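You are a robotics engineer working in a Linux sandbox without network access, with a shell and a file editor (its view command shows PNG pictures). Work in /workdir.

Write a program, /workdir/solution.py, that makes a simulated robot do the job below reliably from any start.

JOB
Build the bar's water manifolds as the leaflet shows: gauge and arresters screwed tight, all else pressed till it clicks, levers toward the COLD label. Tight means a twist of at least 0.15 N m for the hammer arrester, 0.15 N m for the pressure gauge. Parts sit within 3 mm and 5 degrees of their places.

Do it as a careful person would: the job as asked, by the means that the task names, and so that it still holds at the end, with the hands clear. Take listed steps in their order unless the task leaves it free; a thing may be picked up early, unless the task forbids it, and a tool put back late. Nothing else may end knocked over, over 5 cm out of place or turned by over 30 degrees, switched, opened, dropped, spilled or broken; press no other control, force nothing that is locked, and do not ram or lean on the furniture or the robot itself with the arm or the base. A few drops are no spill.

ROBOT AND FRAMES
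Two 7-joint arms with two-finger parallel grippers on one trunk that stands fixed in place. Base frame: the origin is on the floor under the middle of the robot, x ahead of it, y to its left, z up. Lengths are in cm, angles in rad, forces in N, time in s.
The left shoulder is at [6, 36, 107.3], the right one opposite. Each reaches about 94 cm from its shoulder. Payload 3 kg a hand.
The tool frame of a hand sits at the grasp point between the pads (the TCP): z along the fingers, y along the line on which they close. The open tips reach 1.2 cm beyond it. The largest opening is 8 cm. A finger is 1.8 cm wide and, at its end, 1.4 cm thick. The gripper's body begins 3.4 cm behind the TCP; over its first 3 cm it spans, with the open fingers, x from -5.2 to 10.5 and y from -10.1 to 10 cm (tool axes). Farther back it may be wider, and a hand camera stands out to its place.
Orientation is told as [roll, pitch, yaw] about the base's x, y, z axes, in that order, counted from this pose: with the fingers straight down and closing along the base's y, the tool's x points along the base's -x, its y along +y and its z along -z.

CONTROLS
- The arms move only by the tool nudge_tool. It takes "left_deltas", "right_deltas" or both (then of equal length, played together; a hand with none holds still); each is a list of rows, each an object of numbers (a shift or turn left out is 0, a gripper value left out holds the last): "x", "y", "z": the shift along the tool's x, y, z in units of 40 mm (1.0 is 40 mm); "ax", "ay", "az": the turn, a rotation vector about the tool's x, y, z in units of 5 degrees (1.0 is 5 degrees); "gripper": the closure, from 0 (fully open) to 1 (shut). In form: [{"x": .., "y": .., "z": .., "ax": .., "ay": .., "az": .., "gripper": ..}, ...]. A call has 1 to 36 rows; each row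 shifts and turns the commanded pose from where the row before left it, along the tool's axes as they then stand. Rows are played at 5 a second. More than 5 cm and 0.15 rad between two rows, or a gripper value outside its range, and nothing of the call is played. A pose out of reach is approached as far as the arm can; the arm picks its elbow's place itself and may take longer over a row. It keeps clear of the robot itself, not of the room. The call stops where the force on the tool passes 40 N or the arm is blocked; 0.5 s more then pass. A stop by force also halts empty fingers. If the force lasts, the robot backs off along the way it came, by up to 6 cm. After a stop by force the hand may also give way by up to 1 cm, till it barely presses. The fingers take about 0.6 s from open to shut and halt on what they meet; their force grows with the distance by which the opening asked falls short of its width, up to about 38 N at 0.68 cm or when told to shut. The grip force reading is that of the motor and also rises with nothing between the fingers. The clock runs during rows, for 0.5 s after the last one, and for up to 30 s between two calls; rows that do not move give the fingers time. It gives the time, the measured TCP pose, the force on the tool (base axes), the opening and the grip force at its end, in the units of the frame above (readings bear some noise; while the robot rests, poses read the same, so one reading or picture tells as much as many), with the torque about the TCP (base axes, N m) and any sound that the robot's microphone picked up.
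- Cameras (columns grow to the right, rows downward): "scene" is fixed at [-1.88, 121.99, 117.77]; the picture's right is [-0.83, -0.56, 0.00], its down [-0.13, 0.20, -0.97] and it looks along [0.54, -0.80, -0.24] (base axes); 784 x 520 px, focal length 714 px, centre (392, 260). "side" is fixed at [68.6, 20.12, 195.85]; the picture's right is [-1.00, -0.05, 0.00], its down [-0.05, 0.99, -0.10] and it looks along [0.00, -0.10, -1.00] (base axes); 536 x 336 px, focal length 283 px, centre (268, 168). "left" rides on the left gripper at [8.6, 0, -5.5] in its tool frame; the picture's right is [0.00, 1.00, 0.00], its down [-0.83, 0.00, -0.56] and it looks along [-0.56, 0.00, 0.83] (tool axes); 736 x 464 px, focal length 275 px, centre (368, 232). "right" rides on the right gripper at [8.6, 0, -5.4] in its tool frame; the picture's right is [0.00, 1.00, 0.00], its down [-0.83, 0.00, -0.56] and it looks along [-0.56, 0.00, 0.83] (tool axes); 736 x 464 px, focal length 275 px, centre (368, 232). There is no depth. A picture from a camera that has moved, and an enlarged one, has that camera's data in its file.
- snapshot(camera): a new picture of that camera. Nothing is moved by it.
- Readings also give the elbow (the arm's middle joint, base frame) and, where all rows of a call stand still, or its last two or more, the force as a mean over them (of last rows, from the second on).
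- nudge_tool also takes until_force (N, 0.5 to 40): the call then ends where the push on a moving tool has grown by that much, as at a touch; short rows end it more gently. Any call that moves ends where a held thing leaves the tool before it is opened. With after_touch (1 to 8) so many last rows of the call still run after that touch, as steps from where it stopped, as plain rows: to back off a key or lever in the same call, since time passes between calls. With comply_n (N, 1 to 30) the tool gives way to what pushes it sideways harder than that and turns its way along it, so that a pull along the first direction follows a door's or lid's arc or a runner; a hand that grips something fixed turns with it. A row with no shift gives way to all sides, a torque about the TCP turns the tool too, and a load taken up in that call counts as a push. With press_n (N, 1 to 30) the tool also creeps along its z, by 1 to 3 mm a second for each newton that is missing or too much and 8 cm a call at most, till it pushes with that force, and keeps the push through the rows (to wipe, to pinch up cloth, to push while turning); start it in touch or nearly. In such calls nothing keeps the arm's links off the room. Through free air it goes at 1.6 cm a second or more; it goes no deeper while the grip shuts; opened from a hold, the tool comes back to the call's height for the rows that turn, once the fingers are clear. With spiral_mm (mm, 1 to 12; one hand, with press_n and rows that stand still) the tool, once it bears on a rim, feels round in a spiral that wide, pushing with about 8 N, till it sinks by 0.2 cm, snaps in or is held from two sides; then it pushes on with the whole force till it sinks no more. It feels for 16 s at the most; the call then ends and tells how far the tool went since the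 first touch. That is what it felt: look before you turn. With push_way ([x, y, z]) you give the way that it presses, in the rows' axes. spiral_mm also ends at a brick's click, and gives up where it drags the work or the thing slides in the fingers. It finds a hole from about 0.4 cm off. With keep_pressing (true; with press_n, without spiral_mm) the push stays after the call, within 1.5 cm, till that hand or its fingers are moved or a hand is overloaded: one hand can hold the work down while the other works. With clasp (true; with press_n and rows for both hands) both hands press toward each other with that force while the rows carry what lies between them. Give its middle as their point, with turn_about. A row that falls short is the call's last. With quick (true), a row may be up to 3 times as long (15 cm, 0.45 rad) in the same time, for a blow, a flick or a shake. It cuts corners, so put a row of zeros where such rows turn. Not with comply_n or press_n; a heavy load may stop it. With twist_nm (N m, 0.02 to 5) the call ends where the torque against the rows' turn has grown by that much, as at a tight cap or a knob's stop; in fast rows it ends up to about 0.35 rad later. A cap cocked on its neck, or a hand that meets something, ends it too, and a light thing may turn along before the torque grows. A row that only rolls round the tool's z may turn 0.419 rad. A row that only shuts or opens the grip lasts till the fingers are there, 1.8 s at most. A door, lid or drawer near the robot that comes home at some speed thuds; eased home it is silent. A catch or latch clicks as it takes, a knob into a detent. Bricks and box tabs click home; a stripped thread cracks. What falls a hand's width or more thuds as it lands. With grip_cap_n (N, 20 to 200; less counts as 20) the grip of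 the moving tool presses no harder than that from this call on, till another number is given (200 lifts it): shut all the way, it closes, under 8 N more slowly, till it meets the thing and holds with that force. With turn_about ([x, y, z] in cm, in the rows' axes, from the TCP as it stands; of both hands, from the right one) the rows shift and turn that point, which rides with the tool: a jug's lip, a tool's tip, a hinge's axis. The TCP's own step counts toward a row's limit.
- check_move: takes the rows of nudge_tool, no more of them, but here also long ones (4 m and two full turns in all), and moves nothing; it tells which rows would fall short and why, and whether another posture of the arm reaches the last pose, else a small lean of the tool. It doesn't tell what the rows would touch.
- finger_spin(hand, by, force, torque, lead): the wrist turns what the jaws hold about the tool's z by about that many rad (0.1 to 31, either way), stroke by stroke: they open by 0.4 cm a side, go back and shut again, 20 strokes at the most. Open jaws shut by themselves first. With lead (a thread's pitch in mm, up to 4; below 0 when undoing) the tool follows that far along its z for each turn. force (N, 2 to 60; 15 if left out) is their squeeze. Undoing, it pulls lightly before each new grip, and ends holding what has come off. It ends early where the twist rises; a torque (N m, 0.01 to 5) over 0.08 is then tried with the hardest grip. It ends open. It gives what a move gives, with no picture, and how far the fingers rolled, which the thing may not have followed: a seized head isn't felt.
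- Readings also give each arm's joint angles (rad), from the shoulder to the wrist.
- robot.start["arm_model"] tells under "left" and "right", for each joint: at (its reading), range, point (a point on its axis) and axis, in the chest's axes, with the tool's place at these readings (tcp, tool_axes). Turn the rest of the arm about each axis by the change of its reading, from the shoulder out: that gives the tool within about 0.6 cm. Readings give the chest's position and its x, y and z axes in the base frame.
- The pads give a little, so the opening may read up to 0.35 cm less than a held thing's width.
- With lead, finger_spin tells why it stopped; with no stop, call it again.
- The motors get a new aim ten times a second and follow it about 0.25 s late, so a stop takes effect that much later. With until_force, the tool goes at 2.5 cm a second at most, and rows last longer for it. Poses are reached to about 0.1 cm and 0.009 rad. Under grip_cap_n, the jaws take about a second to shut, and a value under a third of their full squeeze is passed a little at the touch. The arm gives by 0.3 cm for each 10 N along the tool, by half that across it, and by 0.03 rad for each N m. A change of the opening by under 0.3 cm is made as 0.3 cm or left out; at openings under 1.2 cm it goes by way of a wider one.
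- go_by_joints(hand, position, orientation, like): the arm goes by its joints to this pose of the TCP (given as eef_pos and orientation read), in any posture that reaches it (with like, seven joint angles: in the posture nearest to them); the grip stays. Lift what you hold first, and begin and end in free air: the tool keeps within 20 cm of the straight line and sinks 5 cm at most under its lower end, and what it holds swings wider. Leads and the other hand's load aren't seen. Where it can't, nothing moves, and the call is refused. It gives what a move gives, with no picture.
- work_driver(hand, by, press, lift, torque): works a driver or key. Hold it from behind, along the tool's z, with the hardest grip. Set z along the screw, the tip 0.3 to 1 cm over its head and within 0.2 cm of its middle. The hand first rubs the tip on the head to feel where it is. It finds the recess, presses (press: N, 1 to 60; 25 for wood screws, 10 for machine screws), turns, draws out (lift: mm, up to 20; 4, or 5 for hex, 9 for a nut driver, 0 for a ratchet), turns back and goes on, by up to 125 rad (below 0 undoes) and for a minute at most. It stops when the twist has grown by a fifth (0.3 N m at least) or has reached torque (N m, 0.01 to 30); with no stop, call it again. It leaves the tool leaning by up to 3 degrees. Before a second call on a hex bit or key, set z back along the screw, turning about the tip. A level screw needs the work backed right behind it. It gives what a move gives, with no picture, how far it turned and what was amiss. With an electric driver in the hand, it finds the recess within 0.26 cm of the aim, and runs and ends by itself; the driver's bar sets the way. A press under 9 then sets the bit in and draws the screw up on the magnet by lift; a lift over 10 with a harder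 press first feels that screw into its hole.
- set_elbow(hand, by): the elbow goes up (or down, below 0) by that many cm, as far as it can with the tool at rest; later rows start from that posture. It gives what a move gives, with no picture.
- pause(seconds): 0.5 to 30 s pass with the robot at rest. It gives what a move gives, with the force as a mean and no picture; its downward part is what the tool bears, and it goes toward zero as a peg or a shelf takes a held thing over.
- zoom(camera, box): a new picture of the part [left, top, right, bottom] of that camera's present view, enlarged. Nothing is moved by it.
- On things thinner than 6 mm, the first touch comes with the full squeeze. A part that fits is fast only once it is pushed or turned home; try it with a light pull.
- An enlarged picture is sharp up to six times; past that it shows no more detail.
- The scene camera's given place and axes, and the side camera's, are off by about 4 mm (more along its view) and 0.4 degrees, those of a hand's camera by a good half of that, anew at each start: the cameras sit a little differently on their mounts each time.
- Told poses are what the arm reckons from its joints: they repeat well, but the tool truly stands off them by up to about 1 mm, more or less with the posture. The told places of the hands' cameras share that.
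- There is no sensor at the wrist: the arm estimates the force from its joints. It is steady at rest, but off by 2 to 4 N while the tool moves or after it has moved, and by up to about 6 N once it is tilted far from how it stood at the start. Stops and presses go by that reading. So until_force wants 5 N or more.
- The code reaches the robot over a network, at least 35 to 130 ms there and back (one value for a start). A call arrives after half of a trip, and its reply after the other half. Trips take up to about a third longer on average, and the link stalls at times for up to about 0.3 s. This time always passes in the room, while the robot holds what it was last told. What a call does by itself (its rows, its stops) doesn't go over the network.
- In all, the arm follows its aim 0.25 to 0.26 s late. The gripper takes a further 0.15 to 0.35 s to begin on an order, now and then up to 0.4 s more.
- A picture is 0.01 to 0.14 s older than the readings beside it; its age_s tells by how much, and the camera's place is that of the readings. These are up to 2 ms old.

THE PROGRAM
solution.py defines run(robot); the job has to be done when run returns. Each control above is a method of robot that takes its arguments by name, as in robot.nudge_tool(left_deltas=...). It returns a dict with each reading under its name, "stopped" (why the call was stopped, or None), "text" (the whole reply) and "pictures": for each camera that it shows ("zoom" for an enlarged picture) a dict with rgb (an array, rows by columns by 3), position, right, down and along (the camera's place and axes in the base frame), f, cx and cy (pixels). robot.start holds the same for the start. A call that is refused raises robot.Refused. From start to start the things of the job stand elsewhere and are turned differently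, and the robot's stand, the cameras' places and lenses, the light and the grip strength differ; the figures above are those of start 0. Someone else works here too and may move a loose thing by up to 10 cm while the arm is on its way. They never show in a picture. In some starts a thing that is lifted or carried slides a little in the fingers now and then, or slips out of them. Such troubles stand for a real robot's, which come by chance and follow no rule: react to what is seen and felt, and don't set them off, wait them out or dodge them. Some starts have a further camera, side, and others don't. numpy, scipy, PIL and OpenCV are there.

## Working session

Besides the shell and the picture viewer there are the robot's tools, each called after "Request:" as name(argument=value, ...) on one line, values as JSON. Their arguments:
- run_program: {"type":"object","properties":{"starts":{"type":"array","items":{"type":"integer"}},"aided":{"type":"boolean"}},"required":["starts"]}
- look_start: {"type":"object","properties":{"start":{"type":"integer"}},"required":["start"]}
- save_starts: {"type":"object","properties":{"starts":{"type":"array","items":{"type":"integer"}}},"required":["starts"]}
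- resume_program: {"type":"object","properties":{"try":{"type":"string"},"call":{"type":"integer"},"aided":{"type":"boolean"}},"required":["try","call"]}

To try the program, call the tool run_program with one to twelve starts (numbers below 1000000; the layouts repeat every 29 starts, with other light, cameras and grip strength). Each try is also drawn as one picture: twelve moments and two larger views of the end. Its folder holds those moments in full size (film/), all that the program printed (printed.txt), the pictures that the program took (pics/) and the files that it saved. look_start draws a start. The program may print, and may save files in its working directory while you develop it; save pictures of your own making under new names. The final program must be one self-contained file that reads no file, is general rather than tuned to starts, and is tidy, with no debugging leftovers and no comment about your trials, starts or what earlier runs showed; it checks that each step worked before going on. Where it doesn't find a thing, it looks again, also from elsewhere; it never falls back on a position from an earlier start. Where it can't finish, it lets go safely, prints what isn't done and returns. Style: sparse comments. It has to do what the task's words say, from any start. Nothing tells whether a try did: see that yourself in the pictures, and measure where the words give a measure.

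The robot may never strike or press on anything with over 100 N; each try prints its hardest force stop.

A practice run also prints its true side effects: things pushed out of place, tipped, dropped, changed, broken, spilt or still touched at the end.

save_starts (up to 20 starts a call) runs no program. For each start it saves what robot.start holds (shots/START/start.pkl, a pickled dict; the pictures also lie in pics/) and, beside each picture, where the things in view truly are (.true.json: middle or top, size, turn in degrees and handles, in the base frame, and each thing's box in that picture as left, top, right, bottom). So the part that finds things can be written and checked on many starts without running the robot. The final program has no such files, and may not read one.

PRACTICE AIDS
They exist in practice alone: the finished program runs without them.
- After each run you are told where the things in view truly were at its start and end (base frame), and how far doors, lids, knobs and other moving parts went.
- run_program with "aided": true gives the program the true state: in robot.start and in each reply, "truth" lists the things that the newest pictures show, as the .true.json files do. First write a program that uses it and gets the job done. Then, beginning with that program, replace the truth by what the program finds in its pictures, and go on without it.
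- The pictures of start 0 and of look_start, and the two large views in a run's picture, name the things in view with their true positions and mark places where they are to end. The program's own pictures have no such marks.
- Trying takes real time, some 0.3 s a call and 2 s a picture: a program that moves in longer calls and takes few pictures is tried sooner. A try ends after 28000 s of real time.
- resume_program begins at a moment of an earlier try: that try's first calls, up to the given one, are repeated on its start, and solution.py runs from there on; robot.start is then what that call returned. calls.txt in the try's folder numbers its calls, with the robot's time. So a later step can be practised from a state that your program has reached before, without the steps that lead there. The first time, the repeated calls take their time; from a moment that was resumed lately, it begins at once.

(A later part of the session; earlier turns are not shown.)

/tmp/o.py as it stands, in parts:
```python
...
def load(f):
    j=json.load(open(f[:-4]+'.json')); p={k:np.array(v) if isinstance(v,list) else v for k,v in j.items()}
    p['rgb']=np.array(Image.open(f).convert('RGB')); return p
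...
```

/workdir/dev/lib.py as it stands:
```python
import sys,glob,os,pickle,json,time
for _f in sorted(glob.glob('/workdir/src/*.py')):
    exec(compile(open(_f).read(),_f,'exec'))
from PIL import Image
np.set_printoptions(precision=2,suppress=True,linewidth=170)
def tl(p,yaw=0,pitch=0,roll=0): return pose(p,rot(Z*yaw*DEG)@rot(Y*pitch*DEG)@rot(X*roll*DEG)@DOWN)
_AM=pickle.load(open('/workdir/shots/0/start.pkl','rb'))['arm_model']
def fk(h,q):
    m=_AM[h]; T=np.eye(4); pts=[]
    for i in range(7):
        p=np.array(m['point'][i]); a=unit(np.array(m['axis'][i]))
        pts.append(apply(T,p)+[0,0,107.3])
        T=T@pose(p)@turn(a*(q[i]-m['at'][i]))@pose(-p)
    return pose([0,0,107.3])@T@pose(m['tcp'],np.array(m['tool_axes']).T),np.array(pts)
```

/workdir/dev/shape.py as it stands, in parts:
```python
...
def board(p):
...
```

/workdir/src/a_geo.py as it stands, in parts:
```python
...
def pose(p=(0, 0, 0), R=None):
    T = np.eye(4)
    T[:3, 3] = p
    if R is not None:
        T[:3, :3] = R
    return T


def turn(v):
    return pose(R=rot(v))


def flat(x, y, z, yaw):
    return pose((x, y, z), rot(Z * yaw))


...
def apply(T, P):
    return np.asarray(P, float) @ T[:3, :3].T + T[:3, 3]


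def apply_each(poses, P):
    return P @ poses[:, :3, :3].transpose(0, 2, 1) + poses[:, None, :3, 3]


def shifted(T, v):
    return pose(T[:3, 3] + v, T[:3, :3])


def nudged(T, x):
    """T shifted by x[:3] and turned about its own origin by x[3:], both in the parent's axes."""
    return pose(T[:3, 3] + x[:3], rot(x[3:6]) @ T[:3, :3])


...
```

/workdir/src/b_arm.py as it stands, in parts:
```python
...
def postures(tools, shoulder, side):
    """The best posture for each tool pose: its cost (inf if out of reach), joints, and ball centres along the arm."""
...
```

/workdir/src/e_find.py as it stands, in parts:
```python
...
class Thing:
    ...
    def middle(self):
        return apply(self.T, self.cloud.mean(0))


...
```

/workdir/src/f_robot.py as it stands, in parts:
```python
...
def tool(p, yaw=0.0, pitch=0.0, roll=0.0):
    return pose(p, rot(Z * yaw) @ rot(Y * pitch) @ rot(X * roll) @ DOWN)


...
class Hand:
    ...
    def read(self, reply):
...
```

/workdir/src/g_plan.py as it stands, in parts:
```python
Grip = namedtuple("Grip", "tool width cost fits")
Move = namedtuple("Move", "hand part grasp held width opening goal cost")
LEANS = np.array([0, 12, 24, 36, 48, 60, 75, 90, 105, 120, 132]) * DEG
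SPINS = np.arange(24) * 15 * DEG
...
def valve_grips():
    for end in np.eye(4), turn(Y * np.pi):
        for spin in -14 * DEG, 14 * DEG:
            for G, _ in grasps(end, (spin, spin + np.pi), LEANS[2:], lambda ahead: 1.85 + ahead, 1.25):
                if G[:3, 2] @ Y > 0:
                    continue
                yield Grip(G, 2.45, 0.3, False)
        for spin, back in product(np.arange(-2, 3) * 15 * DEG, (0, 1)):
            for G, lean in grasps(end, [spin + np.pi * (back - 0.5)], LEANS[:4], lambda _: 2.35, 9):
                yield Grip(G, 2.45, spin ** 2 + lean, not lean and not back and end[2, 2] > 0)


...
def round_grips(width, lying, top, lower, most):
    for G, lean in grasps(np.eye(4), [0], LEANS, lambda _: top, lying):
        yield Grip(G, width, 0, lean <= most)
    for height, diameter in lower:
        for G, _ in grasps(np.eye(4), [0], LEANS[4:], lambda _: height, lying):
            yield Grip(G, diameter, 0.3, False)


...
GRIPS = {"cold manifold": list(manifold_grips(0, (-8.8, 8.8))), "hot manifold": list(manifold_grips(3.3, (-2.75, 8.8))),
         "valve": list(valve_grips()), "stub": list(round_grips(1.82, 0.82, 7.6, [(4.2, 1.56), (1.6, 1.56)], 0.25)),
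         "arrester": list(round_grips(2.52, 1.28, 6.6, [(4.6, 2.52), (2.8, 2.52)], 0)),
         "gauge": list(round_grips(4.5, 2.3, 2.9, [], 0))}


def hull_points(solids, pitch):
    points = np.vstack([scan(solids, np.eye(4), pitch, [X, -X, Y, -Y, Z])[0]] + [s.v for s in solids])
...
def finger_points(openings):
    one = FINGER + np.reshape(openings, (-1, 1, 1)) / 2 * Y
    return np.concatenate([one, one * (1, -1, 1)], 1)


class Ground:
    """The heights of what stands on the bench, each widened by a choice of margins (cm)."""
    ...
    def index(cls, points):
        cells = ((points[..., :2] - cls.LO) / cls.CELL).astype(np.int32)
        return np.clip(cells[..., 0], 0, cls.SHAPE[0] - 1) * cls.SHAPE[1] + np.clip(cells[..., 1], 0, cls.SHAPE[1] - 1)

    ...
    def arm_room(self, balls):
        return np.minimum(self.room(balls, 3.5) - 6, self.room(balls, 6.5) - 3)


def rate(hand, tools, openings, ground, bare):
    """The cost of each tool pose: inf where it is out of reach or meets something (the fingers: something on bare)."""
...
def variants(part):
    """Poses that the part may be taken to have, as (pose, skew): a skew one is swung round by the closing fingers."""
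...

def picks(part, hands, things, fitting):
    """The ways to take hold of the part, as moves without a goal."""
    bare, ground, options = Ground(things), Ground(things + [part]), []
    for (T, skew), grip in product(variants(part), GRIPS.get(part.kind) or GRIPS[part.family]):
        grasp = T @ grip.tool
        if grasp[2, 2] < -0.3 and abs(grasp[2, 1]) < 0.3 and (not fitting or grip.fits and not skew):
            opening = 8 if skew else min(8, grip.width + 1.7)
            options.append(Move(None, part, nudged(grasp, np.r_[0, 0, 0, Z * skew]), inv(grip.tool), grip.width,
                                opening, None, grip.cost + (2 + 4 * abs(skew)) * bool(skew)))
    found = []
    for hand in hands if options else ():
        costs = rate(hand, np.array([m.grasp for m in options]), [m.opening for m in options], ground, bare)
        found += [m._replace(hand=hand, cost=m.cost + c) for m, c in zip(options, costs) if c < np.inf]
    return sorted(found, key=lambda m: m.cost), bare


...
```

View /workdir/start0/pics/000_scene.png

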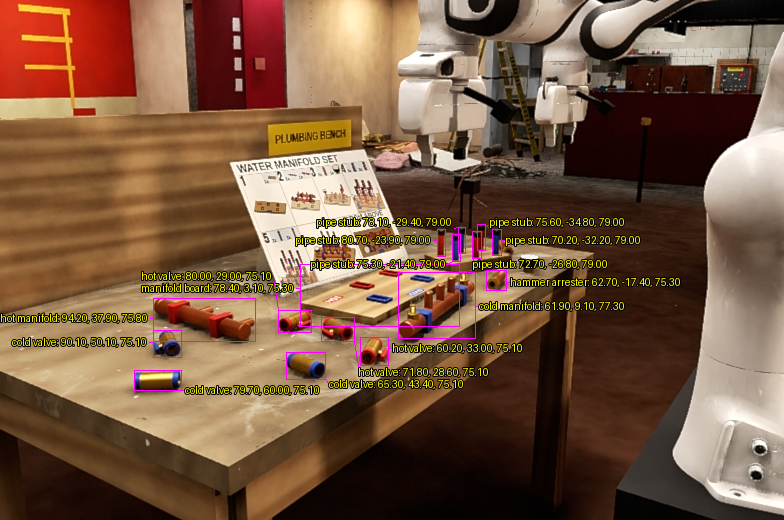

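View /workdir/start0/pics/000_side.png

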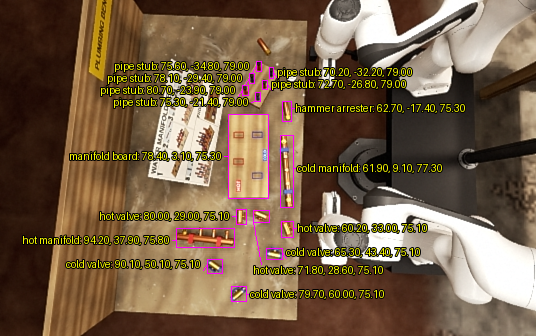

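```bash
cd /workdir/runs; grep -h -i -E "spin|spiral|snap" 01[0-8]_start12/printed.txt | cut -c1-420 | head -40; tail -5 018_start12/calls.txt | cut -c1-300
```

```text
spin r [59.17, 9.78, 85.01] [0.0, -0.003, 1.569] F [-0.1, 0.9, -0.7] M [-0.08, -0.04, 0.03] w 0.0 0.1 t 112.0 dt13.3 ['fingers rolled: 1.571', 'strokes: 2', 'stopped: the grip shut on nothing'] the grip shut on nothing
spin r [59.17, 9.78, 85.01] [-0.002, -0.003, 1.569] F [-0.2, 1.0, -0.7] M [-0.11, -0.03, 0.03] w 0.0 0.0 t 114.2 dt1.0 ['fingers rolled: 0.0', 'strokes: 0', 'stopped: the jaws are shut, and hold nothing'] the jaws are shut, and hold nothing
spin r [59.17, 9.78, 85.01] [0.0, -0.003, 1.569] F [-0.1, 0.9, -0.7] M [-0.08, -0.04, 0.04] w 0.0 0.1 t 116.3 dt0.9 ['fingers rolled: 0.0', 'strokes: 0', 'stopped: the jaws are shut, and hold nothing'] the jaws are shut, and hold nothing
spin r [59.17, 9.78, 85.01] [0.0, -0.003, 1.569] F [-0.1, 1.0, -0.8] M [-0.1, -0.03, 0.01] w 0.0 0.0 t 118.4 dt1.0 ['fingers rolled: 0.0', 'strokes: 0', 'stopped: the jaws are shut, and hold nothing'] the jaws are shut, and hold nothing
spin r [59.27, -14.62, 87.33] [-0.002, -0.017, -0.299] F [0.9, 0.0, 0.2] M [0.06, 0.16, 0.17] w 3.92 0.1 t 234.6 dt63.4 ['fingers rolled: 16.005', 'strokes: 7'] 
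spin r [59.2, -14.71, 87.12] [-0.002, -0.014, 1.058] F [1.1, 0.6, -0.7] M [0.0, 0.15, 0.25] w 3.92 0.1 t 287.9 dt46.0 ['fingers rolled: 8.988', 'strokes: 6', 'stopped: the twist at the wrist rose to the torque asked for'] the twist at the wrist rose to the torque asked for
spin r [59.23, -14.66, 87.14] [-0.002, -0.014, 0.944] F [-0.5, 0.8, 0.2] M [0.06, 0.06, 0.02] w 3.92 0.1 t 301.1 dt10.8 ['fingers rolled: 0.017', 'strokes: 2', 'stopped: the twist at the wrist rose to the torque asked for'] the twist at the wrist rose to the torque asked for
spiral l [58.95, 3.2, 85.63] [-0.007, 0.005, -0.002] F [-2.4, 0.6, 0.0] M [0.03, -0.19, 0.07] w 2.48 44.1 t 100.4 dt6.7 ['the left tool went since the first touch: [-0.3, 0.02, -1.91]', 'stopped in row 3 (left hand): it sank and bears again, or is held from two sides; the commanded pose is now the measured one'] stopped in row 3 (left hand): it sank and bears again, or is held from two sides; the commanded pose is no
spiral l [59.18, -7.82, 86.25] [-0.005, 0.0, 0.003] F [-1.8, 0.9, 0.6] M [-0.06, -0.3, 0.14] w 2.48 44.0 t 115.2 dt3.4 ['the left tool went since the first touch: [-0.05, 0.05, -0.64]', 'stopped in row 3 (left hand): it sank and bears again, or is held from two sides; the commanded pose is now the measured one'] stopped in row 3 (left hand): it sank and bears again, or is held from two sides; the commanded pose is no
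press30 l [59.2, -7.88, 85.59] [0.0, -0.002, 0.004] F [-9.1, 9.0, 28.5] M [0.14, -0.05, 0.17] w 2.48 43.7 t 121.7 dt2.1 ['heard: snap'] 
press30 r [59.48, -7.74, 91.95] [0.002, -0.002, 0.0] F [-1.3, -1.8, 28.3] M [-0.18, 0.3, -0.01] w 1.85 44.1 t 232.2 dt2.1 ['heard: snap'] 
spiral r [59.01, 3.5, 92.02] [-0.01, 0.0, 0.0] F [-0.5, -0.4, 0.7] M [0.1, -0.01, 0.0] w 1.85 44.2 t 270.7 dt9.9 ['the right tool went since the first touch: [-0.32, 0.34, -2.03]', 'stopped in row 3 (right hand): it sank and bears again, or is held from two sides; the commanded pose is now the measured one'] stopped in row 3 (right hand): it sank and bears again, or is held from two sides; the commanded pose is now t
spiral r [64.91, 9.62, 83.16] [-0.002, 0.004, 1.047] F [-0.4, 0.6, 1.8] M [0.0, 0.01, -0.04] w 4.48 44.1 t 65.1 dt6.8 ['the right tool went since the first touch: [0.07, -0.3, -1.18]', 'stopped in row 3 (right hand): it sank and bears again, or is held from two sides; the commanded pose is now the measured one'] stopped in row 3 (right hand): it sank and bears again, or is held from two sides; the commanded pose is n
spiral l [65.33, -7.98, 86.33] [0.0, 0.01, 0.0] F [-2.0, 1.6, 1.2] M [-0.09, -0.27, -0.06] w 2.48 43.4 t 200.6 dt6.5 ['the left tool went since the first touch: [0.19, -0.08, -1.39]', 'stopped in row 3 (left hand): it sank and bears again, or is held from two sides; the commanded pose is now the measured one'] stopped in row 3 (left hand): it sank and bears again, or is held from two sides; the commanded pose is now 
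press30 l [65.41, -8.1, 85.55] [0.0, 0.007, 0.002] F [-6.9, 5.1, 27.7] M [0.07, 0.14, 0.05] w 2.48 43.9 t 207.1 dt2.9 ['heard: snap'] 
spin0.2 r [59.23, -14.63, 87.17] [0.003, -0.014, 0.637] F [-0.6, 1.5, 0.9] M [0.0, -0.04, 0.08] w 3.95 0.0 t 316.4 dt10.9 ['fingers rolled: 0.017', 'strokes: 2', 'stopped: the twist at the wrist rose to the torque asked for'] the twist at the wrist rose to the torque asked for
spin0.3 r [59.21, -14.66, 87.19] [-0.001, -0.016, 0.452] F [-0.8, 0.2, 0.5] M [0.14, 0.02, -0.01] w 3.95 0.0 t 329.1 dt10.8 ['fingers rolled: 0.035', 'strokes: 2', 'stopped: the twist at the wrist rose to the torque asked for'] the twist at the wrist rose to the torque asked for
spin0.4 r [59.14, -14.67, 87.25] [0.0, -0.016, -0.015] F [0.2, 0.2, -1.4] M [-0.02, 0.06, 0.01] w 4.03 0.1 t 342.8 dt12.2 ['fingers rolled: 0.14', 'strokes: 2', 'stopped: the twist at the wrist rose to the torque asked for'] the twist at the wrist rose to the torque asked for
spin0.6 r [59.45, -13.84, 87.04] [0.007, 0.008, -1.927] F [0.0, 0.9, 1.0] M [-0.03, 0.09, 0.15] w 0.0 34.2 t 363.7 dt18.3 ['fingers rolled: 1.1', 'strokes: 2', 'stopped: the grip shut on nothing'] the grip shut on nothing
spin0.9 r [59.45, -13.84, 87.04] [0.007, 0.008, -1.927] F [0.1, 0.8, 0.9] M [-0.01, 0.1, 0.14] w 0.0 34.0 t 365.8 dt1.3 ['fingers rolled: 0.0', 'strokes: 0', 'stopped: the jaws are shut, and hold nothing'] the jaws are shut, and hold nothing
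136 316.4 s finger_spin
137 329.1 s finger_spin
138 342.8 s finger_spin
139 363.7 s finger_spin
140 365.8 s finger_spin
```

```bash
cd /workdir && python - <<'EOF'
s=open('src/g_plan.py').read()
s=s.replace("""                if G[:3, 2] @ Y > 0:
                    continue
                yield Grip(G, 2.45, 0.3, False)
""","""                if G[1, 2] > 0:
                    yield Grip(G, 2.45, 0.3, False)
""")
s=s[:s.index("def picks(")]
s=s.replace('''         "gauge": list(round_grips(4.5, 2.3, 2.9, [], 0))}
''','''         "gauge": list(round_grips(4.5, 2.3, 2.9, [], 0))}
GRIPS["board"] = [g._replace(tool=SEATS[row + " manifold"][0] @ g.tool) for row in ROWS
                  for g in GRIPS["cold manifold"] if g.fits]
''')
s+='''def grips(part):
    return GRIPS.get(part.kind) or GRIPS[part.family]


def sensible(tools):
    return (tools[..., 2, 2] < -0.3) & (np.abs(tools[..., 2, 1]) < 0.3)


def holds(part, hands, things):
    """The ways to take hold of the part, as moves without a goal, cheapest first."""
    bare, ground, options, found = Ground(things), Ground(things + [part]), [], []
    for (T, skew), grip in product(variants(part), grips(part)):
        grasp = T @ grip.tool
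        if sensible(grasp):
            opening = 8 if skew else min(8, grip.width + 1.7)
            options.append(Move(None, part, nudged(grasp, np.r_[0, 0, 0, Z * skew]), inv(grip.tool), grip, opening, None,
                                grip.cost + (2 + 4 * abs(skew)) * bool(skew)))
    for hand in hands if options else ():
        costs = rate(hand, np.array([m.grasp for m in options]), [m.opening for m in options], ground, bare)
        found += [m._replace(hand=hand, cost=m.cost + c) for m, c in zip(options, costs) if c < np.inf]
    return sorted(found, key=lambda m: m.cost)


def moves(options, goals, costs, ground):
    """The best move to each of the goals that has one, cheapest first."""
    goals, costs = np.reshape(goals, (-1, 4, 4)), np.ravel(costs)
    best, tried = [None] * len(goals), set()
    for option in options:
        tools = goals @ inv(option.held)
        i = np.flatnonzero(sensible(tools) & (costs < np.inf))
        if len(i) and (option.hand, id(option.grip)) not in tried and sum(h is option.hand for h, _ in tried) < 8:
            tried.add((option.hand, id(option.grip)))
            total = rate(option.hand, tools[i], min(8, option.grip.width + 1.5), ground, ground) + option.cost + costs[i]
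            total += 0.15 * np.arccos(np.clip(tools[i, :3, 0] @ option.grasp[:3, 0], -1, 1))
            for k, cost in zip(i, total):
                if cost < (best[k].cost if best[k] else np.inf):
                    best[k] = option._replace(goal=goals[k], cost=cost)
    return sorted(filter(None, best), key=lambda m: m.cost)


def spots(part, rests, ground, area, merit, count=16):
    """Poses (place by turn) in which the part can rest on free bench inside area, and their costs."""
    free = area & (ground.maps[0.25] < BENCH + 0.1)
    space = (ndimage.distance_transform_edt(free) * Ground.CELL).reshape(-1)
    cells = np.argwhere(free[::8, ::8]) * 8 * Ground.CELL + Ground.LO
    cells = np.c_[cells, np.full(len(cells), BENCH)]
    turned = [turn(Z * yaw) @ rest for rest in rests for yaw in SPINS]
    turned = [shifted(T, -part.at(T).middle() * (1, 1, 0)) for T in turned]
    room = np.array([space[Ground.index(cells[:, None] + apply(T, part.probes[::4]))].min(1) for T in turned]).T
    cost = np.where(room > 1.2, 0.05 * np.maximum(0, 6 - room) ** 2, np.inf) + merit(cells)[:, None]
    rank, chosen = cost.min(1), []
    while len(chosen) < count and rank.min() < np.inf:
        chosen.append(rank.argmin())
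        rank[np.linalg.norm(cells - cells[chosen[-1]], axis=1) < 6] = np.inf
    return np.array([[shifted(T, cells[i]) for T in turned] for i in chosen]), cost[chosen]


def distances(hand, points):
    return np.linalg.norm(points[..., :2] - hand.shoulder[:2], axis=-1)


class Route:
    """The ways from the bench to some seats, for one kind of part among things that stay where they are."""

    def __init__(self, part, seats, hands, things, area):
        self.part, self.hands, self.ground, self.area = part, hands, Ground(things), area
        self.seats = np.array([T @ turn(Z * a) for T in seats for a in (SPINS if part.family in ROUND else [0])])
        last = [(rate(hand, self.seats @ g.tool, g.width + 1.5, self.ground, self.ground).min() + g.cost, hand, g)
                for hand, g in product(hands, grips(part)) if g.fits]
        self.last = sorted((f for f in last if f[0] < np.inf), key=lambda f: f[0])

    def direct(self, options):
        fitting = {(hand, id(grip)) for _, hand, grip in self.last}
        options = [m for m in options if (m.hand, id(m.grip)) in fitting and m.opening < 8]
        return moves(options, self.seats, np.zeros(len(self.seats)), self.ground)[:1]

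    def merit(self, hands):
        def cost(cells):
            first, last = (np.min([np.maximum(0, np.abs(distances(h, cells) - 60) - 10) for h in some], 0)
                           for some in (hands, {f[1] for f in self.last[:6]}))
            way = [np.linalg.norm(cells - p, axis=1) for p in (self.part.middle(), self.seats[:, :3, 3].mean(0))]
            return 0.1 * (first + last) + 0.01 * sum(way) + 0.1 * np.maximum(0, 26 - way[1])

        return cost

    def upright(self, options, count=16):
        """The best move that stands the part where it can be taken to a seat."""
        if not options or not self.last:
            return []
        goals, costs = spots(self.part, RESTS[self.part.family][:1], self.ground, self.area,
                             self.merit({m.hand for m in options}), count)
        onward = np.full(costs.shape, np.inf)
        for hand in self.hands if len(goals) else ():
            for cost, _, grip in [f for f in self.last if f[1] is hand][:5]:
                taking = rate(hand, goals.reshape(-1, 4, 4) @ grip.tool, grip.width + 1.7, self.ground, self.ground)
                onward = np.minimum(onward, cost + taking.reshape(costs.shape))
        if self.part.family in ROUND:
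            onward = onward.min(1, keepdims=True, initial=np.inf)
        return moves(options, goals, costs + onward, self.ground)[:1]

    def anywhere(self, options, count=12):
        """Moves that lay or stand the part on free bench, cheapest first."""
        if not options:
            return []
        hands = {m.hand for m in options}
        return moves(options, *spots(self.part, RESTS[self.part.family], self.ground, self.area, self.merit(hands), count),
                     self.ground)
'''
s=s.replace('Move = namedtuple("Move", "hand part grasp held width opening goal cost")','Move = namedtuple("Move", "hand part grasp held grip opening goal cost")')
open('src/g_plan.py','w').write(s)
EOF
cat > dev/t_plan.py <<'EOF'
exec(open('/workdir/dev/data.py').read())
class FH:
    def __init__(s,name): s.name=name; s.side=1 if name=='left' else -1; s.shoulder=np.add(_AM[name]['point'][0],[0,0,107.3])
hands=[FH('left'),FH('right')]
def world(s):
    f,m=pickle.load(open(f'/workdir/dev/found{s}.pkl','rb')); th=[]
    for k,T in f:
        if k=='full rack':
            th.append(Thing('rack',T)); th+=[Thing(('cold' if p==BLUE else 'hot')+' stub',T@at) for p,at in HOLES]
        else: th.append(Thing(k,T))
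    return th
def area_of(th):
    P=np.vstack([apply(t.T,t.cloud[::5]) for t in th]); P=P[P[:,2]<BENCH+5]
    m=np.zeros(Ground.SHAPE,np.uint8); cv2.fillConvexPoly(m,cv2.convexHull(((P[:,:2]-Ground.LO)/Ground.CELL).astype(np.int32)[:,::-1].copy()),1); return m>0
def desc(m):
    g=m.goal@inv(m.held)
    return '%s %s lean %.0f>%.0f to %s cost %.1f'%(m.hand.name[0],m.part.kind,np.arccos(-m.grasp[2,2])/DEG,np.arccos(-g[2,2])/DEG,m.goal[:3,3].round(0),m.cost)
if __name__=='__main__':
  print({k:(len(v),sum(g.fits for g in v)) for k,v in GRIPS.items()})
  for s in map(int,sys.argv[1:]):
    th=world(s); area=area_of(th); board=th[1]
    for p in th[2:]:
        if p.kind=='rack': continue
        t=time.time(); others=[x for x in th if x is not p]
        o=holds(p,hands,others); t1=time.time()
        r=Route(p,[board.T@S for S in SEATS[p.kind]],hands,others,area); t2=time.time()
        d=r.direct(o); t3=time.time(); u=r.upright(o); t4=time.time()
        print(p.kind,p.middle().round(0),len(o),len(r.last),[desc(m) for m in d],[desc(m) for m in u],'%.2f %.2f %.2f %.2f'%(t1-t,t2-t1,t3-t2,t4-t3))
EOF
python dev/t_plan.py 0 12
```

```text
{'cold manifold': (364, np.int64(60)), 'hot manifold': (336, np.int64(120)), 'valve': (212, np.int64(5)), 'stub': (49, np.int64(3)), 'arrester': (49, np.int64(1)), 'gauge': (21, np.int64(1)), 'board': (120, np.int64(120))}
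cold manifold [62.  9. 76.] 375 88 ['l cold manifold lean 0>0 to [74.  3. 76.] cost 0.5'] ['l cold manifold lean 0>0 to [64. 26. 74.] cost 1.6'] 0.07 0.07 0.01 0.19
hot manifold [94. 39. 76.] 8 31 [] [] 0.03 0.11 0.00 0.10
hot stub [ 76. -35.  79.] 166 4 ['r hot stub lean 12>12 to [83. -2. 84.] cost 3.4'] ['r hot stub lean 0>0 to [ 66. -10.  74.] cost 1.3'] 0.05 0.02 0.00 0.28
cold stub [ 70. -32.  79.] 189 6 ['r cold stub lean 0>0 to [75. -3. 84.] cost 0.0'] ['r cold stub lean 0>0 to [ 64. -26.  74.] cost 0.9'] 0.06 0.05 0.02 0.29
cold stub [ 78. -29.  79.] 134 6 ['r cold stub lean 0>0 to [75. -3. 84.] cost 0.0'] ['r cold stub lean 0>0 to [ 64. -26.  74.] cost 1.0'] 0.05 0.05 0.02 0.33
hot stub [ 73. -27.  79.] 164 4 ['r hot stub lean 12>12 to [83. -2. 84.] cost 3.4'] ['r hot stub lean 0>0 to [ 66. -10.  74.] cost 1.3'] 0.06 0.02 0.00 0.24
hot stub [ 81. -24.  79.] 116 4 ['r hot stub lean 12>12 to [83. -2. 84.] cost 3.0'] ['r hot stub lean 0>0 to [ 66. -10.  74.] cost 1.3'] 0.05 0.02 0.00 0.27
cold stub [ 75. -21.  79.] 184 6 ['r cold stub lean 0>0 to [75. -3. 84.] cost 0.0'] ['r cold stub lean 0>0 to [ 64. -26.  74.] cost 1.0'] 0.06 0.04 0.02 0.36
gauge [ 61. -32.  76.] 102 1 [] ['r gauge lean 0>0 to [ 66. -10.  74.] cost 2.8'] 0.05 0.01 0.00 0.08
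arrester [ 63. -17.  75.] 242 1 [] ['r arrester lean 30>60 to [ 64. -18.  74.] cost 8.7'] 0.06 0.01 0.00 0.09
arrester [ 74. -46.  75.] 132 1 [] ['r arrester lean 30>60 to [ 74. -42.  74.] cost 3.5'] 0.05 0.01 0.00 0.10
cold valve [90. 50. 75.] 3 10 [] [] 0.02 0.02 0.00 0.21
cold valve [65. 44. 75.] 21 10 [] ['l cold valve lean 30>60 to [68. 40. 77.] cost 2.8'] 0.02 0.02 0.00 0.26
cold valve [79. 60. 75.] 11 10 [] ['l cold valve lean 30>60 to [74. 38. 77.] cost 2.6'] 0.02 0.02 0.00 0.26
hot valve [60. 33. 75.] 20 0 [] [] 0.02 0.01 0.00 0.00
hot valve [72. 28. 75.] 14 0 [] [] 0.03 0.02 0.00 0.00
hot valve [80. 29. 75.] 16 0 [] [] 0.02 0.01 0.00 0.00
cold manifold [53.  2. 76.] 400 120 ['r cold manifold lean 0>0 to [65. -2. 76.] cost 0.5'] ['l cold manifold lean 0>0 to [76. 32. 74.] cost 1.3'] 0.07 0.08 0.01 0.25
hot manifold [84.  9. 76.] 14 172 [] ['l hot manifold lean 30>60 to [71. 36. 74.] cost 11.0'] 0.03 0.13 0.00 0.13
hot stub [ 79. -37.  79.] 132 6 ['r hot stub lean 0>0 to [73. -2. 84.] cost 0.0'] ['r hot stub lean 0>0 to [ 60. -26.  74.] cost 0.8'] 0.05 0.05 0.02 0.42
cold stub [ 74. -38.  79.] 192 6 ['r cold stub lean 0>0 to [65. -2. 84.] cost 0.0'] ['r cold stub lean 0>0 to [ 60. -26.  74.] cost 0.7'] 0.06 0.05 0.02 0.44
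cold stub [ 79. -31.  79.] 130 6 ['r cold stub lean 0>0 to [65. -8. 84.] cost 0.0'] ['r cold stub lean 0>0 to [ 60. -26.  74.] cost 0.8'] 0.05 0.05 0.02 0.40
hot stub [ 73. -32.  79.] 159 6 ['r hot stub lean 0>0 to [73. -8. 84.] cost 0.0'] ['r hot stub lean 0>0 to [ 60. -26.  74.] cost 0.8'] 0.05 0.05 0.02 0.45
hot stub [ 78. -25.  79.] 137 6 ['r hot stub lean 0>0 to [73. -8. 84.] cost 0.0'] ['r hot stub lean 0>0 to [ 60. -26.  74.] cost 0.8'] 0.05 0.05 0.02 0.44
cold stub [ 72. -26.  79.] 187 6 ['r cold stub lean 0>0 to [65.  3. 84.] cost 0.0'] ['r cold stub lean 0>0 to [ 60. -26.  74.] cost 0.7'] 0.06 0.05 0.02 0.36
gauge [ 52. -24.  76.] 300 2 ['r gauge lean 0>0 to [65. 10. 80.] cost 0.0'] ['r gauge lean 0>0 to [ 58. -26.  74.] cost 0.8'] 0.07 0.02 0.01 0.24
arrester [ 92. -37.  75.] 0 2 [] [] 0.03 0.02 0.00 0.00
arrester [ 61. -34.  75.] 99 2 [] ['r arrester lean 30>60 to [ 64. -34.  74.] cost 9.6'] 0.05 0.02 0.00 0.09
cold valve [48. 21. 75.] 25 10 [] ['r cold valve lean 30>60 to [48. 20. 77.] cost 3.3'] 0.02 0.02 0.00 0.30
cold valve [57. 33. 75.] 20 10 [] ['r cold valve lean 42>48 to [58. 34. 77.] cost 6.4'] 0.02 0.02 0.00 0.23
cold valve [63. 48. 75.] 22 10 [] ['l cold valve lean 30>60 to [64. 42. 77.] cost 2.6'] 0.02 0.02 0.00 0.33
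hot valve [61. 26. 75.] 25 10 [] [] 0.03 0.02 0.00 0.26
hot valve [72. 25. 75.] 19 10 [] [] 0.02 0.02 0.00 0.26
hot valve [85. 39. 75.] 11 10 [] [] 0.02 0.02 0.00 0.25
```

```bash
cd /workdir && cat > /tmp/t1.py <<'EOF'
exec(open('/workdir/dev/t_plan.py').read().split("if __name__")[0])
th=world(12); area=area_of(th); board=th[1]
p=[t for t in th if t.kind=='hot valve'][0]
others=[x for x in th if x is not p]
o=holds(p,hands,others)
for m in o[:14]: print(m.hand.name,round(m.cost,2),m.grasp[:3,3],'z',m.grasp[:3,2],'x',m.grasp[:3,0],'part z in tool',m.held[:3,2])
g=Ground([])
for m in o[:6]:
    goals=np.array([flat(62,25,BENCH+3.05,a) for a in SPINS[::2]]); tools=goals@inv(m.held)
    print(m.held[:3,2],sensible(tools)[0],tools[0,:3,3],tools[0,:3,2],tools[0,:3,0],'\n',rate(hands[0],tools,4,g,g),'\n',postures(tools,hands[0].shoulder,1)[0], g.room(apply_each(tools,BODY),.75)[0])
EOF
python /tmp/t1.py
```

```text
left 0.3 [63.24 27.75 75.42] z [-0. -0. -1.] x [-0.82 -0.57  0.  ] part z in tool [1. 0. 0.]
left 0.3 [63.24 27.75 75.42] z [-0. -0. -1.] x [ 0.82  0.57 -0.  ] part z in tool [-1. -0.  0.]
left 0.3 [58.57 24.49 75.42] z [ 0.  0. -1.] x [0.82 0.57 0.  ] part z in tool [-1.  0. -0.]
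left 0.3 [58.57 24.49 75.42] z [-0.  0. -1.] x [-0.82 -0.57 -0.  ] part z in tool [ 1.  0. -0.]
left 0.37 [63.39 27.85 75.61] z [-0.21 -0.15 -0.97] x [-0.79 -0.55  0.26] part z in tool [0.97 0.   0.26]
left 0.37 [63.39 27.85 75.61] z [-0.21 -0.15 -0.97] x [ 0.79  0.55 -0.26] part z in tool [-0.97 -0.    0.26]
right 0.37 [58.42 24.39 75.61] z [ 0.21  0.15 -0.97] x [0.79 0.55 0.26] part z in tool [-0.97  0.   -0.26]
right 0.37 [58.42 24.39 75.61] z [ 0.21  0.15 -0.97] x [-0.79 -0.55 -0.26] part z in tool [ 0.97  0.   -0.26]
left 0.37 [58.57 24.49 75.61] z [-0.21 -0.15 -0.97] x [ 0.79  0.55 -0.26] part z in tool [-0.97  0.    0.26]
left 0.37 [58.57 24.49 75.61] z [-0.21 -0.15 -0.97] x [-0.79 -0.55  0.26] part z in tool [0.97 0.   0.26]
left 0.43 [63.24 27.75 75.61] z [ 0.21  0.15 -0.97] x [0.79 0.55 0.26] part z in tool [-0.97 -0.   -0.26]
left 0.43 [63.24 27.75 75.61] z [ 0.21  0.15 -0.97] x [-0.79 -0.55 -0.26] part z in tool [ 0.97  0.   -0.26]
left 0.45 [58.42 24.39 75.61] z [ 0.21  0.15 -0.97] x [0.79 0.55 0.26] part z in tool [-0.97  0.   -0.26]
left 0.45 [58.42 24.39 75.61] z [ 0.21  0.15 -0.97] x [-0.79 -0.55 -0.26] part z in tool [ 0.97  0.   -0.26]
[1. 0. 0.] False [61.84 24.96 74.2 ] [0.97 0.24 0.  ] [-0. -0.  1.] 
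 [inf inf inf inf inf inf inf inf inf inf inf inf] 
 [ inf 1.44 0.48 1.82  inf  inf  inf  inf 0.38 0.93 3.83  inf] -5.049999999999997
[-1. -0.  0.] False [61.84 24.96 74.2 ] [0.97 0.24 0.  ] [ 0.  0. -1.] 
 [inf inf inf inf inf inf inf inf inf inf inf inf] 
 [ inf 1.77  inf  inf  inf  inf  inf  inf 0.38 0.88  inf  inf] -10.800433981246513
[-1.  0. -0.] False [61.84 24.96 79.9 ] [ 0.97  0.24 -0.  ] [-0. -0. -1.] 
 [inf inf inf inf inf inf inf inf inf inf inf inf] 
 [ inf 2.16  inf  inf  inf  inf  inf 2.85 0.4  0.95  inf  inf] -5.100433981246525
[ 1.  0. -0.] False [61.84 24.96 79.9 ] [ 0.97  0.24 -0.  ] [0. 0. 1.] 
 [inf inf inf inf inf inf inf inf inf inf inf inf] 
 [ inf 1.61 0.51 0.3   inf  inf  inf 2.84 0.41 1.02  inf  inf] 0.6499999999999915
[0.97 0.   0.26] False [61.65 24.91 74.02] [0.94 0.23 0.26] [-0.25 -0.06  0.97] 
 [inf inf inf inf inf inf inf inf inf inf inf inf] 
 [ inf 1.18 0.54  inf  inf  inf  inf  inf 0.61 0.79  inf  inf] -8.82309866545576
[-0.97 -0.    0.26] False [61.65 24.91 74.02] [0.94 0.23 0.26] [ 0.25  0.06 -0.97] 
 [inf inf inf inf inf inf inf inf inf inf inf inf] 
 [ inf 1.38  inf  inf  inf  inf  inf  inf 0.6  1.06  inf  inf] -12.329946632964507
```

```bash
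cd /workdir && python - <<'EOF'
s=open('src/g_plan.py').read()
old=s[s.index("    best, tried = [None] * len(goals), set()"):s.index("    return sorted(filter(None, best)")]
new='''    best, tried, worked = [None] * len(goals), set(), []
    for option in options:
        tools, key = goals @ inv(option.held), (option.hand, id(option.grip))
        i = np.flatnonzero(sensible(tools) & (costs < np.inf))
        if len(i) and key not in tried and worked.count(option.hand) < 6:
            tried.add(key)
            total = rate(option.hand, tools[i], min(8, option.grip.width + 1.5), ground, ground) + option.cost + costs[i]
            total += 0.15 * np.arccos(np.clip(tools[i, :3, 0] @ option.grasp[:3, 0], -1, 1))
            worked += [option.hand] * int(total.min() < np.inf)
            for k, cost in zip(i, total):
                if cost < (best[k].cost if best[k] else np.inf):
                    best[k] = option._replace(goal=goals[k], cost=cost)
'''
s=s.replace(old,new)
open('src/g_plan.py','w').write(s)
EOF
cat > /tmp/t1.py <<'EOF'
exec(open('/workdir/dev/t_plan.py').read().split("if __name__")[0])
g=Ground([])
for pos in ((50,25),(62,25),(74,25),(84,30)):
  print(pos)
  for lean in (36,48,60):
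   for cam in (0,180):
    tools=np.array([pose((*pos,80.3),rot(Z*a)@rot(Y*-lean*DEG)@rot(Z*cam*DEG)@DOWN) for a in SPINS[::2]])
    print(lean,'up' if tools[0,2,0]>0 else 'dn',rate(hands[0],tools,4,g,g))
print(tools[0,:3,2])
EOF
python /tmp/t1.py; python dev/t_plan.py 12 | grep -v stub
```

```text
(50, 25)
36 dn [ inf 1.22 1.17 1.84 0.76 0.32 0.28 0.32 0.43 0.68 1.13  inf]
36 up [ inf 1.22 0.7  0.44 0.33 0.28 0.28 0.32 0.43 0.68 1.51  inf]
48 dn [ inf 2.22 1.89 1.72 0.88 0.48 0.45 0.5  0.62 0.92 1.99  inf]
48 up [ inf 2.22 0.96 0.64 0.5  0.45 0.45 0.5  0.63 0.92 2.32  inf]
60 dn [inf inf inf inf inf inf inf inf inf inf inf inf]
60 up [ inf 3.28 1.15 0.82 0.67 0.61 0.61 0.67 0.8  1.13 2.89  inf]
(62, 25)
36 dn [1.72 0.94 1.08 1.82 1.42 0.4  0.28 0.31 0.39 0.55 0.92 1.4 ]
36 up [1.72 0.94 0.61 0.42 0.33 0.28 0.28 0.31 0.39 0.55 0.92 1.51]
48 dn [ inf 1.72 1.87 2.56 1.64 0.6  0.45 0.5  0.6  0.81 1.72  inf]
48 up [ inf 1.72 0.91 0.63 0.51 0.45 0.45 0.49 0.59 0.81 1.76  inf]
60 dn [inf inf inf inf inf inf inf inf inf inf inf inf]
60 up [ inf 2.53 1.15 0.83 0.69 2.45 3.39 0.67 0.79 1.05 2.4   inf]
(74, 25)
36 dn [0.46 0.77 0.88 1.87  inf  inf  inf 4.24 0.37 0.47 0.64 0.54]
36 up [0.46 0.74 0.52 0.4  1.45  inf  inf  inf 0.37 0.46 0.64 0.58]
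48 dn [ inf 1.66 1.75 2.71  inf  inf  inf  inf 0.94 0.73 1.08 1.82]
48 up [ inf 1.49 0.83 0.62  inf  inf  inf  inf 0.94 0.73 1.07 1.91]
60 dn [inf inf inf inf inf inf inf inf inf inf inf inf]
60 up [ inf 2.54 1.12 0.86  inf  inf  inf  inf 3.77 0.97 1.7   inf]
(84, 30)
36 dn [0.29 0.53 0.55  inf  inf  inf  inf  inf  inf 2.36 0.49 0.51]
36 up [0.29 0.53 0.46  inf  inf  inf  inf  inf  inf 2.36 0.49 0.83]
48 dn [0.94 1.36 1.39  inf  inf  inf  inf  inf  inf 3.82 0.84 1.27]
48 up [0.94 1.08 0.78  inf  inf  inf  inf  inf  inf 3.83 0.84 1.31]
60 dn [inf inf inf inf inf inf inf inf inf inf inf inf]
60 up [ inf 2.27 1.08  inf  inf  inf  inf  inf  inf  inf 1.2  2.22]
[ 0.87  0.   -0.5 ]
cold manifold [53.  2. 76.] 400 120 ['r cold manifold lean 0>0 to [65. -2. 76.] cost 0.5'] ['l cold manifold lean 0>0 to [76. 32. 74.] cost 1.3'] 0.07 0.07 0.01 0.27
hot manifold [84.  9. 76.] 14 172 [] ['l hot manifold lean 30>60 to [71. 36. 74.] cost 11.0'] 0.03 0.13 0.00 0.12
gauge [ 52. -24.  76.] 300 2 ['r gauge lean 0>0 to [65. 10. 80.] cost 0.0'] ['r gauge lean 0>0 to [ 58. -26.  74.] cost 0.8'] 0.06 0.01 0.01 0.19
arrester [ 92. -37.  75.] 0 2 [] [] 0.03 0.02 0.00 0.00
arrester [ 61. -34.  75.] 99 2 [] ['r arrester lean 30>60 to [ 64. -34.  74.] cost 9.6'] 0.05 0.02 0.00 0.09
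cold valve [48. 21. 75.] 25 10 [] ['r cold valve lean 30>60 to [48. 20. 77.] cost 3.3'] 0.03 0.02 0.00 0.31
cold valve [57. 33. 75.] 20 10 [] ['r cold valve lean 42>48 to [58. 34. 77.] cost 6.4'] 0.02 0.02 0.00 0.25
cold valve [63. 48. 75.] 22 10 [] ['l cold valve lean 30>60 to [64. 42. 77.] cost 2.6'] 0.02 0.02 0.00 0.30
hot valve [61. 26. 75.] 25 10 [] [] 0.02 0.02 0.00 0.24
hot valve [72. 25. 75.] 19 10 [] [] 0.02 0.01 0.00 0.25
hot valve [85. 39. 75.] 11 10 [] [] 0.02 0.01 0.00 0.24
```

```bash
cd /workdir && cat > /tmp/t1.py <<'EOF'
exec(open('/workdir/dev/t_plan.py').read().split("if __name__")[0])
th=world(12); area=area_of(th); board=th[1]
for p in [t for t in th if t.family=='valve']:
  others=[x for x in th if x is not p]
  bare,ground=Ground(others),Ground(th)
  print(p.kind,p.middle(),p.T[:3,2])
  for g in GRIPS['valve']:
    G=p.T@g.tool
    if sensible(G) and g.tool[2,3]>0 and -0.85<g.tool[2,2]<-0.4 and G[2,0]>0:
        T=G[None]
        print('  lean %.0f'%(np.arccos(-G[2,2])/DEG),G[:3,3],'tips',bare.room(apply_each(T,finger_points([4.15])),.25),'body',ground.room(apply_each(T,BODY),.75),[(postures(T,h.shoulder,h.side)[0],ground.arm_room(postures(T,h.shoulder,h.side)[2])) for h in hands])
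EOF
python /tmp/t1.py
```

```text
cold valve [47.55 21.32 75.18] [-1.    0.02  0.  ]
  lean 54 [44.21 21.66 75.65] tips [0.23] body [-0.01] [(array([inf]), array([-0.83])), (array([0.65]), array([6.06]))]
  lean 42 [44.23 21.66 75.71] tips [0.23] body [1.47] [(array([inf]), array([3.94])), (array([0.45]), array([8.87]))]
  lean 30 [44.33 21.66 75.71] tips [0.24] body [2.89] [(array([inf]), array([8.29])), (array([0.23]), array([11.04]))]
cold valve [57.42 33.35 75.18] [-1.   -0.07  0.  ]
  lean 54 [54.06 33.37 75.65] tips [0.23] body [-0.01] [(array([inf]), array([-0.83])), (array([3.04]), array([3.87]))]
  lean 42 [54.09 33.37 75.71] tips [0.23] body [1.01] [(array([inf]), array([3.94])), (array([3.18]), array([5.97]))]
  lean 30 [54.18 33.38 75.71] tips [0.24] body [2.74] [(array([inf]), array([8.29])), (array([inf]), array([8.29]))]
cold valve [62.53 47.81 75.18] [-0.75  0.66  0.  ]
  lean 54 [60.19 50.23 75.65] tips [0.23] body [-0.01] [(array([1.17]), array([6.06])), (array([inf]), array([-0.83]))]
  lean 42 [60.21 50.21 75.71] tips [0.23] body [1.47] [(array([0.83]), array([8.87])), (array([inf]), array([3.94]))]
  lean 30 [60.28 50.15 75.71] tips [0.24] body [2.74] [(array([0.49]), array([11.04])), (array([inf]), array([8.29]))]
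hot valve [61.06 25.9  75.18] [-0.82 -0.57  0.  ]
  lean 54 [58.16 24.21 75.65] tips [0.23] body [-1.59] [(array([1.49]), array([-0.48])), (array([1.04]), array([0.46]))]
  lean 42 [58.18 24.22 75.71] tips [0.23] body [0.26] [(array([1.01]), array([3.76])), (array([0.25]), array([0.79]))]
  lean 30 [58.26 24.28 75.71] tips [0.24] body [1.91] [(array([0.53]), array([7.37])), (array([0.05]), array([5.08]))]
hot valve [72.05 24.73 75.18] [-0.32 -0.95  0.  ]
  lean 54 [70.74 21.64 75.65] tips [0.23] body [-1.81] [(array([0.33]), array([2.59])), (array([3.37]), array([-4.66]))]
  lean 42 [70.75 21.67 75.71] tips [0.23] body [-0.33] [(array([0.25]), array([5.2])), (array([4.48]), array([1.15]))]
  lean 30 [70.78 21.75 75.71] tips [0.24] body [1.09] [(array([0.15]), array([6.9])), (array([inf]), array([4.14]))]
hot valve [85.12 38.69 75.18] [ 0.6 -0.8  0. ]
  lean 54 [86.91 35.84 75.65] tips [0.23] body [-0.01] [(array([inf]), array([-10.19])), (array([inf]), array([-40.02]))]
  lean 42 [86.89 35.86 75.71] tips [0.23] body [1.47] [(array([inf]), array([-5.73])), (array([inf]), array([-27.52]))]
  lean 30 [86.84 35.94 75.71] tips [0.24] body [2.84] [(array([inf]), array([-2.88])), (array([inf]), array([-17.71]))]
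```

```bash
cd /workdir && cat > /tmp/t1.py <<'EOF'
exec(open('/workdir/dev/t_plan.py').read().split("if __name__")[0])
th=world(12); area=area_of(th); board=th[1]
for p in [t for t in th if t.kind=='hot valve'][:1]+[t for t in th if t.kind=='cold valve'][:1]:
  others=[x for x in th if x is not p]
  o=holds(p,hands,others)
  print([(m.hand.name[0],round(np.arccos(-m.grasp[2,2])/DEG),round(m.grip.tool[2,3],1),round(m.grip.tool[2,2],2),round(m.cost,2)) for m in o])
  r=Route(p,[board.T@S for S in SEATS[p.kind]],hands,others,area)
  print([(round(c,2),h.name) for c,h,g in r.last])
  goals,costs=spots(p,RESTS['valve'][:1],r.ground,area,r.merit(hands))
  print(goals[:,0,:2,3].T,costs.min(1))
  for m in moves(o,goals,costs,r.ground)[:5]: print(desc(m))
EOF
python /tmp/t1.py
```

```text
[('l', 0, np.float64(-2.8), np.float64(0.0), np.float64(0.3)), ('l', 0, np.float64(-2.8), np.float64(0.0), np.float64(0.3)), ('l', 0, np.float64(2.8), np.float64(-0.0), np.float64(0.3)), ('l', 0, np.float64(2.8), np.float64(-0.0), np.float64(0.3)), ('l', 15, np.float64(-3.0), np.float64(0.26), np.float64(0.37)), ('l', 15, np.float64(-3.0), np.float64(0.26), np.float64(0.37)), ('r', 15, np.float64(3.0), np.float64(-0.26), np.float64(0.37)), ('r', 15, np.float64(3.0), np.float64(-0.26), np.float64(0.37)), ('l', 15, np.float64(2.8), np.float64(0.26), np.float64(0.37)), ('l', 15, np.float64(2.8), np.float64(0.26), np.float64(0.37)), ('l', 15, np.float64(-2.8), np.float64(-0.26), np.float64(0.43)), ('l', 15, np.float64(-2.8), np.float64(-0.26), np.float64(0.43)), ('l', 15, np.float64(3.0), np.float64(-0.26), np.float64(0.45)), ('l', 15, np.float64(3.0), np.float64(-0.26), np.float64(0.45)), ('l', 30, np.float64(-3.2), np.float64(0.5), np.float64(0.65)), ('l', 30, np.float64(-3.2), np.float64(0.5),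 np.float64(0.67)), ('l', 30, np.float64(2.8), np.float64(0.5), np.float64(0.69)), ('l', 30, np.float64(2.8), np.float64(0.5), np.float64(0.98)), ('r', 30, np.float64(3.2), np.float64(-0.5), np.float64(0.99)), ('l', 42, np.float64(-3.3), np.float64(0.67), np.float64(1.12)), ('l', 30, np.float64(-2.8), np.float64(-0.5), np.float64(1.43)), ('l', 30, np.float64(3.2), np.float64(-0.5), np.float64(1.47)), ('l', 30, np.float64(-2.8), np.float64(-0.5), np.float64(1.78)), ('r', 30, np.float64(-2.8), np.float64(-0.5), np.float64(2.91)), ('r', 30, np.float64(-2.8), np.float64(-0.5), np.float64(3.27))]
[(np.float64(0.0), 'right'), (np.float64(0.0), 'left'), (np.float64(0.07), 'right'), (np.float64(0.07), 'left'), (np.float64(0.07), 'right'), (np.float64(0.07), 'left'), (np.float64(0.27), 'left'), (np.float64(0.27), 'right'), (np.float64(0.27), 'left'), (np.float64(0.27), 'right')]
[[ 62.    68.    56.    74.    68.    62.    60.    74.    56.    58.    68.    78.    48.    62.    68.    66.  ]
 [ 23.73  33.73  23.73  35.73  39.73  39.73 -26.27  41.73 -18.27  17.73  27.73  29.73  13.73  29.73  19.73 -28.27]] [0.32 0.5  0.56 0.56 0.66 0.87 1.12 1.21 1.24 1.26 1.27 1.28 1.36 1.45 1.52 1.57]
[('r', 0, np.float64(2.8), np.float64(-0.0), np.float64(0.3)), ('r', 0, np.float64(2.8), np.float64(-0.0), np.float64(0.3)), ('l', 0, np.float64(2.8), np.float64(-0.0), np.float64(0.32)), ('l', 0, np.float64(2.8), np.float64(-0.0), np.float64(0.32)), ('l', 15, np.float64(2.8), np.float64(0.26), np.float64(0.36)), ('l', 15, np.float64(2.8), np.float64(0.26), np.float64(0.36)), ('r', 15, np.float64(2.8), np.float64(0.26), np.float64(0.37)), ('r', 15, np.float64(2.8), np.float64(0.26), np.float64(0.37)), ('r', 15, np.float64(3.0), np.float64(-0.26), np.float64(0.4)), ('r', 15, np.float64(3.0), np.float64(-0.26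), np.float64(0.4)), ('r', 15, np.float64(-2.8), np.float64(-0.26), np.float64(0.47)), ('l', 15, np.float64(-2.8), np.float64(-0.26), np.float64(0.48)), ('r', 30, np.float64(3.2), np.float64(-0.5), np.float64(0.73)), ('r', 30, np.float64(3.2), np.float64(-0.5), np.float64(0.93)), ('l', 30, np.float64(2.8), np.float64(0.5), np.float64(0.95)), ('l', 15, np.float64(3.0), np.float64(-0.26), np.float64(0.96)), ('l', 15, np.float64(3.0), np.float64(-0.26), np.float64(0.96)), ('r', 15, np.float64(-2.8), np.float64(-0.26), np.float64(0.98)), ('l', 15, np.float64(-2.8), np.float64(-0.26), np.float64(0.99)), ('r', 30, np.float64(2.8), np.float64(0.5), np.float64(1.11)), ('r', 42, np.float64(3.3), np.float64(-0.67), np.float64(1.12)), ('l', 30, np.float64(2.8), np.float64(0.5), np.float64(1.28)), ('r', 30, np.float64(2.8), np.float64(0.5), np.float64(1.43)), ('r', 30, np.float64(-2.8), np.float64(-0.5), np.float64(1.46)), ('r', 30, np.float64(-2.8), np.float64(-0.5), np.float64(1.74))]
[(np.float64(0.0), 'right'), (np.float64(0.0), 'left'), (np.float64(0.07), 'right'), (np.float64(0.07), 'left'), (np.float64(0.07), 'right'), (np.float64(0.07), 'left'), (np.float64(0.27), 'right'), (np.float64(0.27), 'left'), (np.float64(0.27), 'right'), (np.float64(0.27), 'left')]
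[[ 68.    74.    54.    68.    48.    62.    66.    60.    48.    74.    60.    68.    78.    54.    66.    56.  ]
 [ 33.73  35.73  21.73  39.73  19.73  39.73  19.73 -26.27  13.73  41.73  19.73  27.73  29.73  27.73 -28.27 -18.27]] [0.64 0.71 0.73 0.78 0.91 0.95 1.07 1.08 1.26 1.35 1.36 1.41 1.45 1.45 1.55 1.62]
r cold valve lean 30>60 to [ 60. -26.  77.] cost 3.2
r cold valve lean 30>60 to [48. 20. 77.] cost 3.3
r cold valve lean 42>48 to [54. 22. 77.] cost 3.3
r cold valve lean 30>60 to [ 60. -26.  77.] cost 3.3
r cold valve lean 30>60 to [54. 22. 77.] cost 3.4
```

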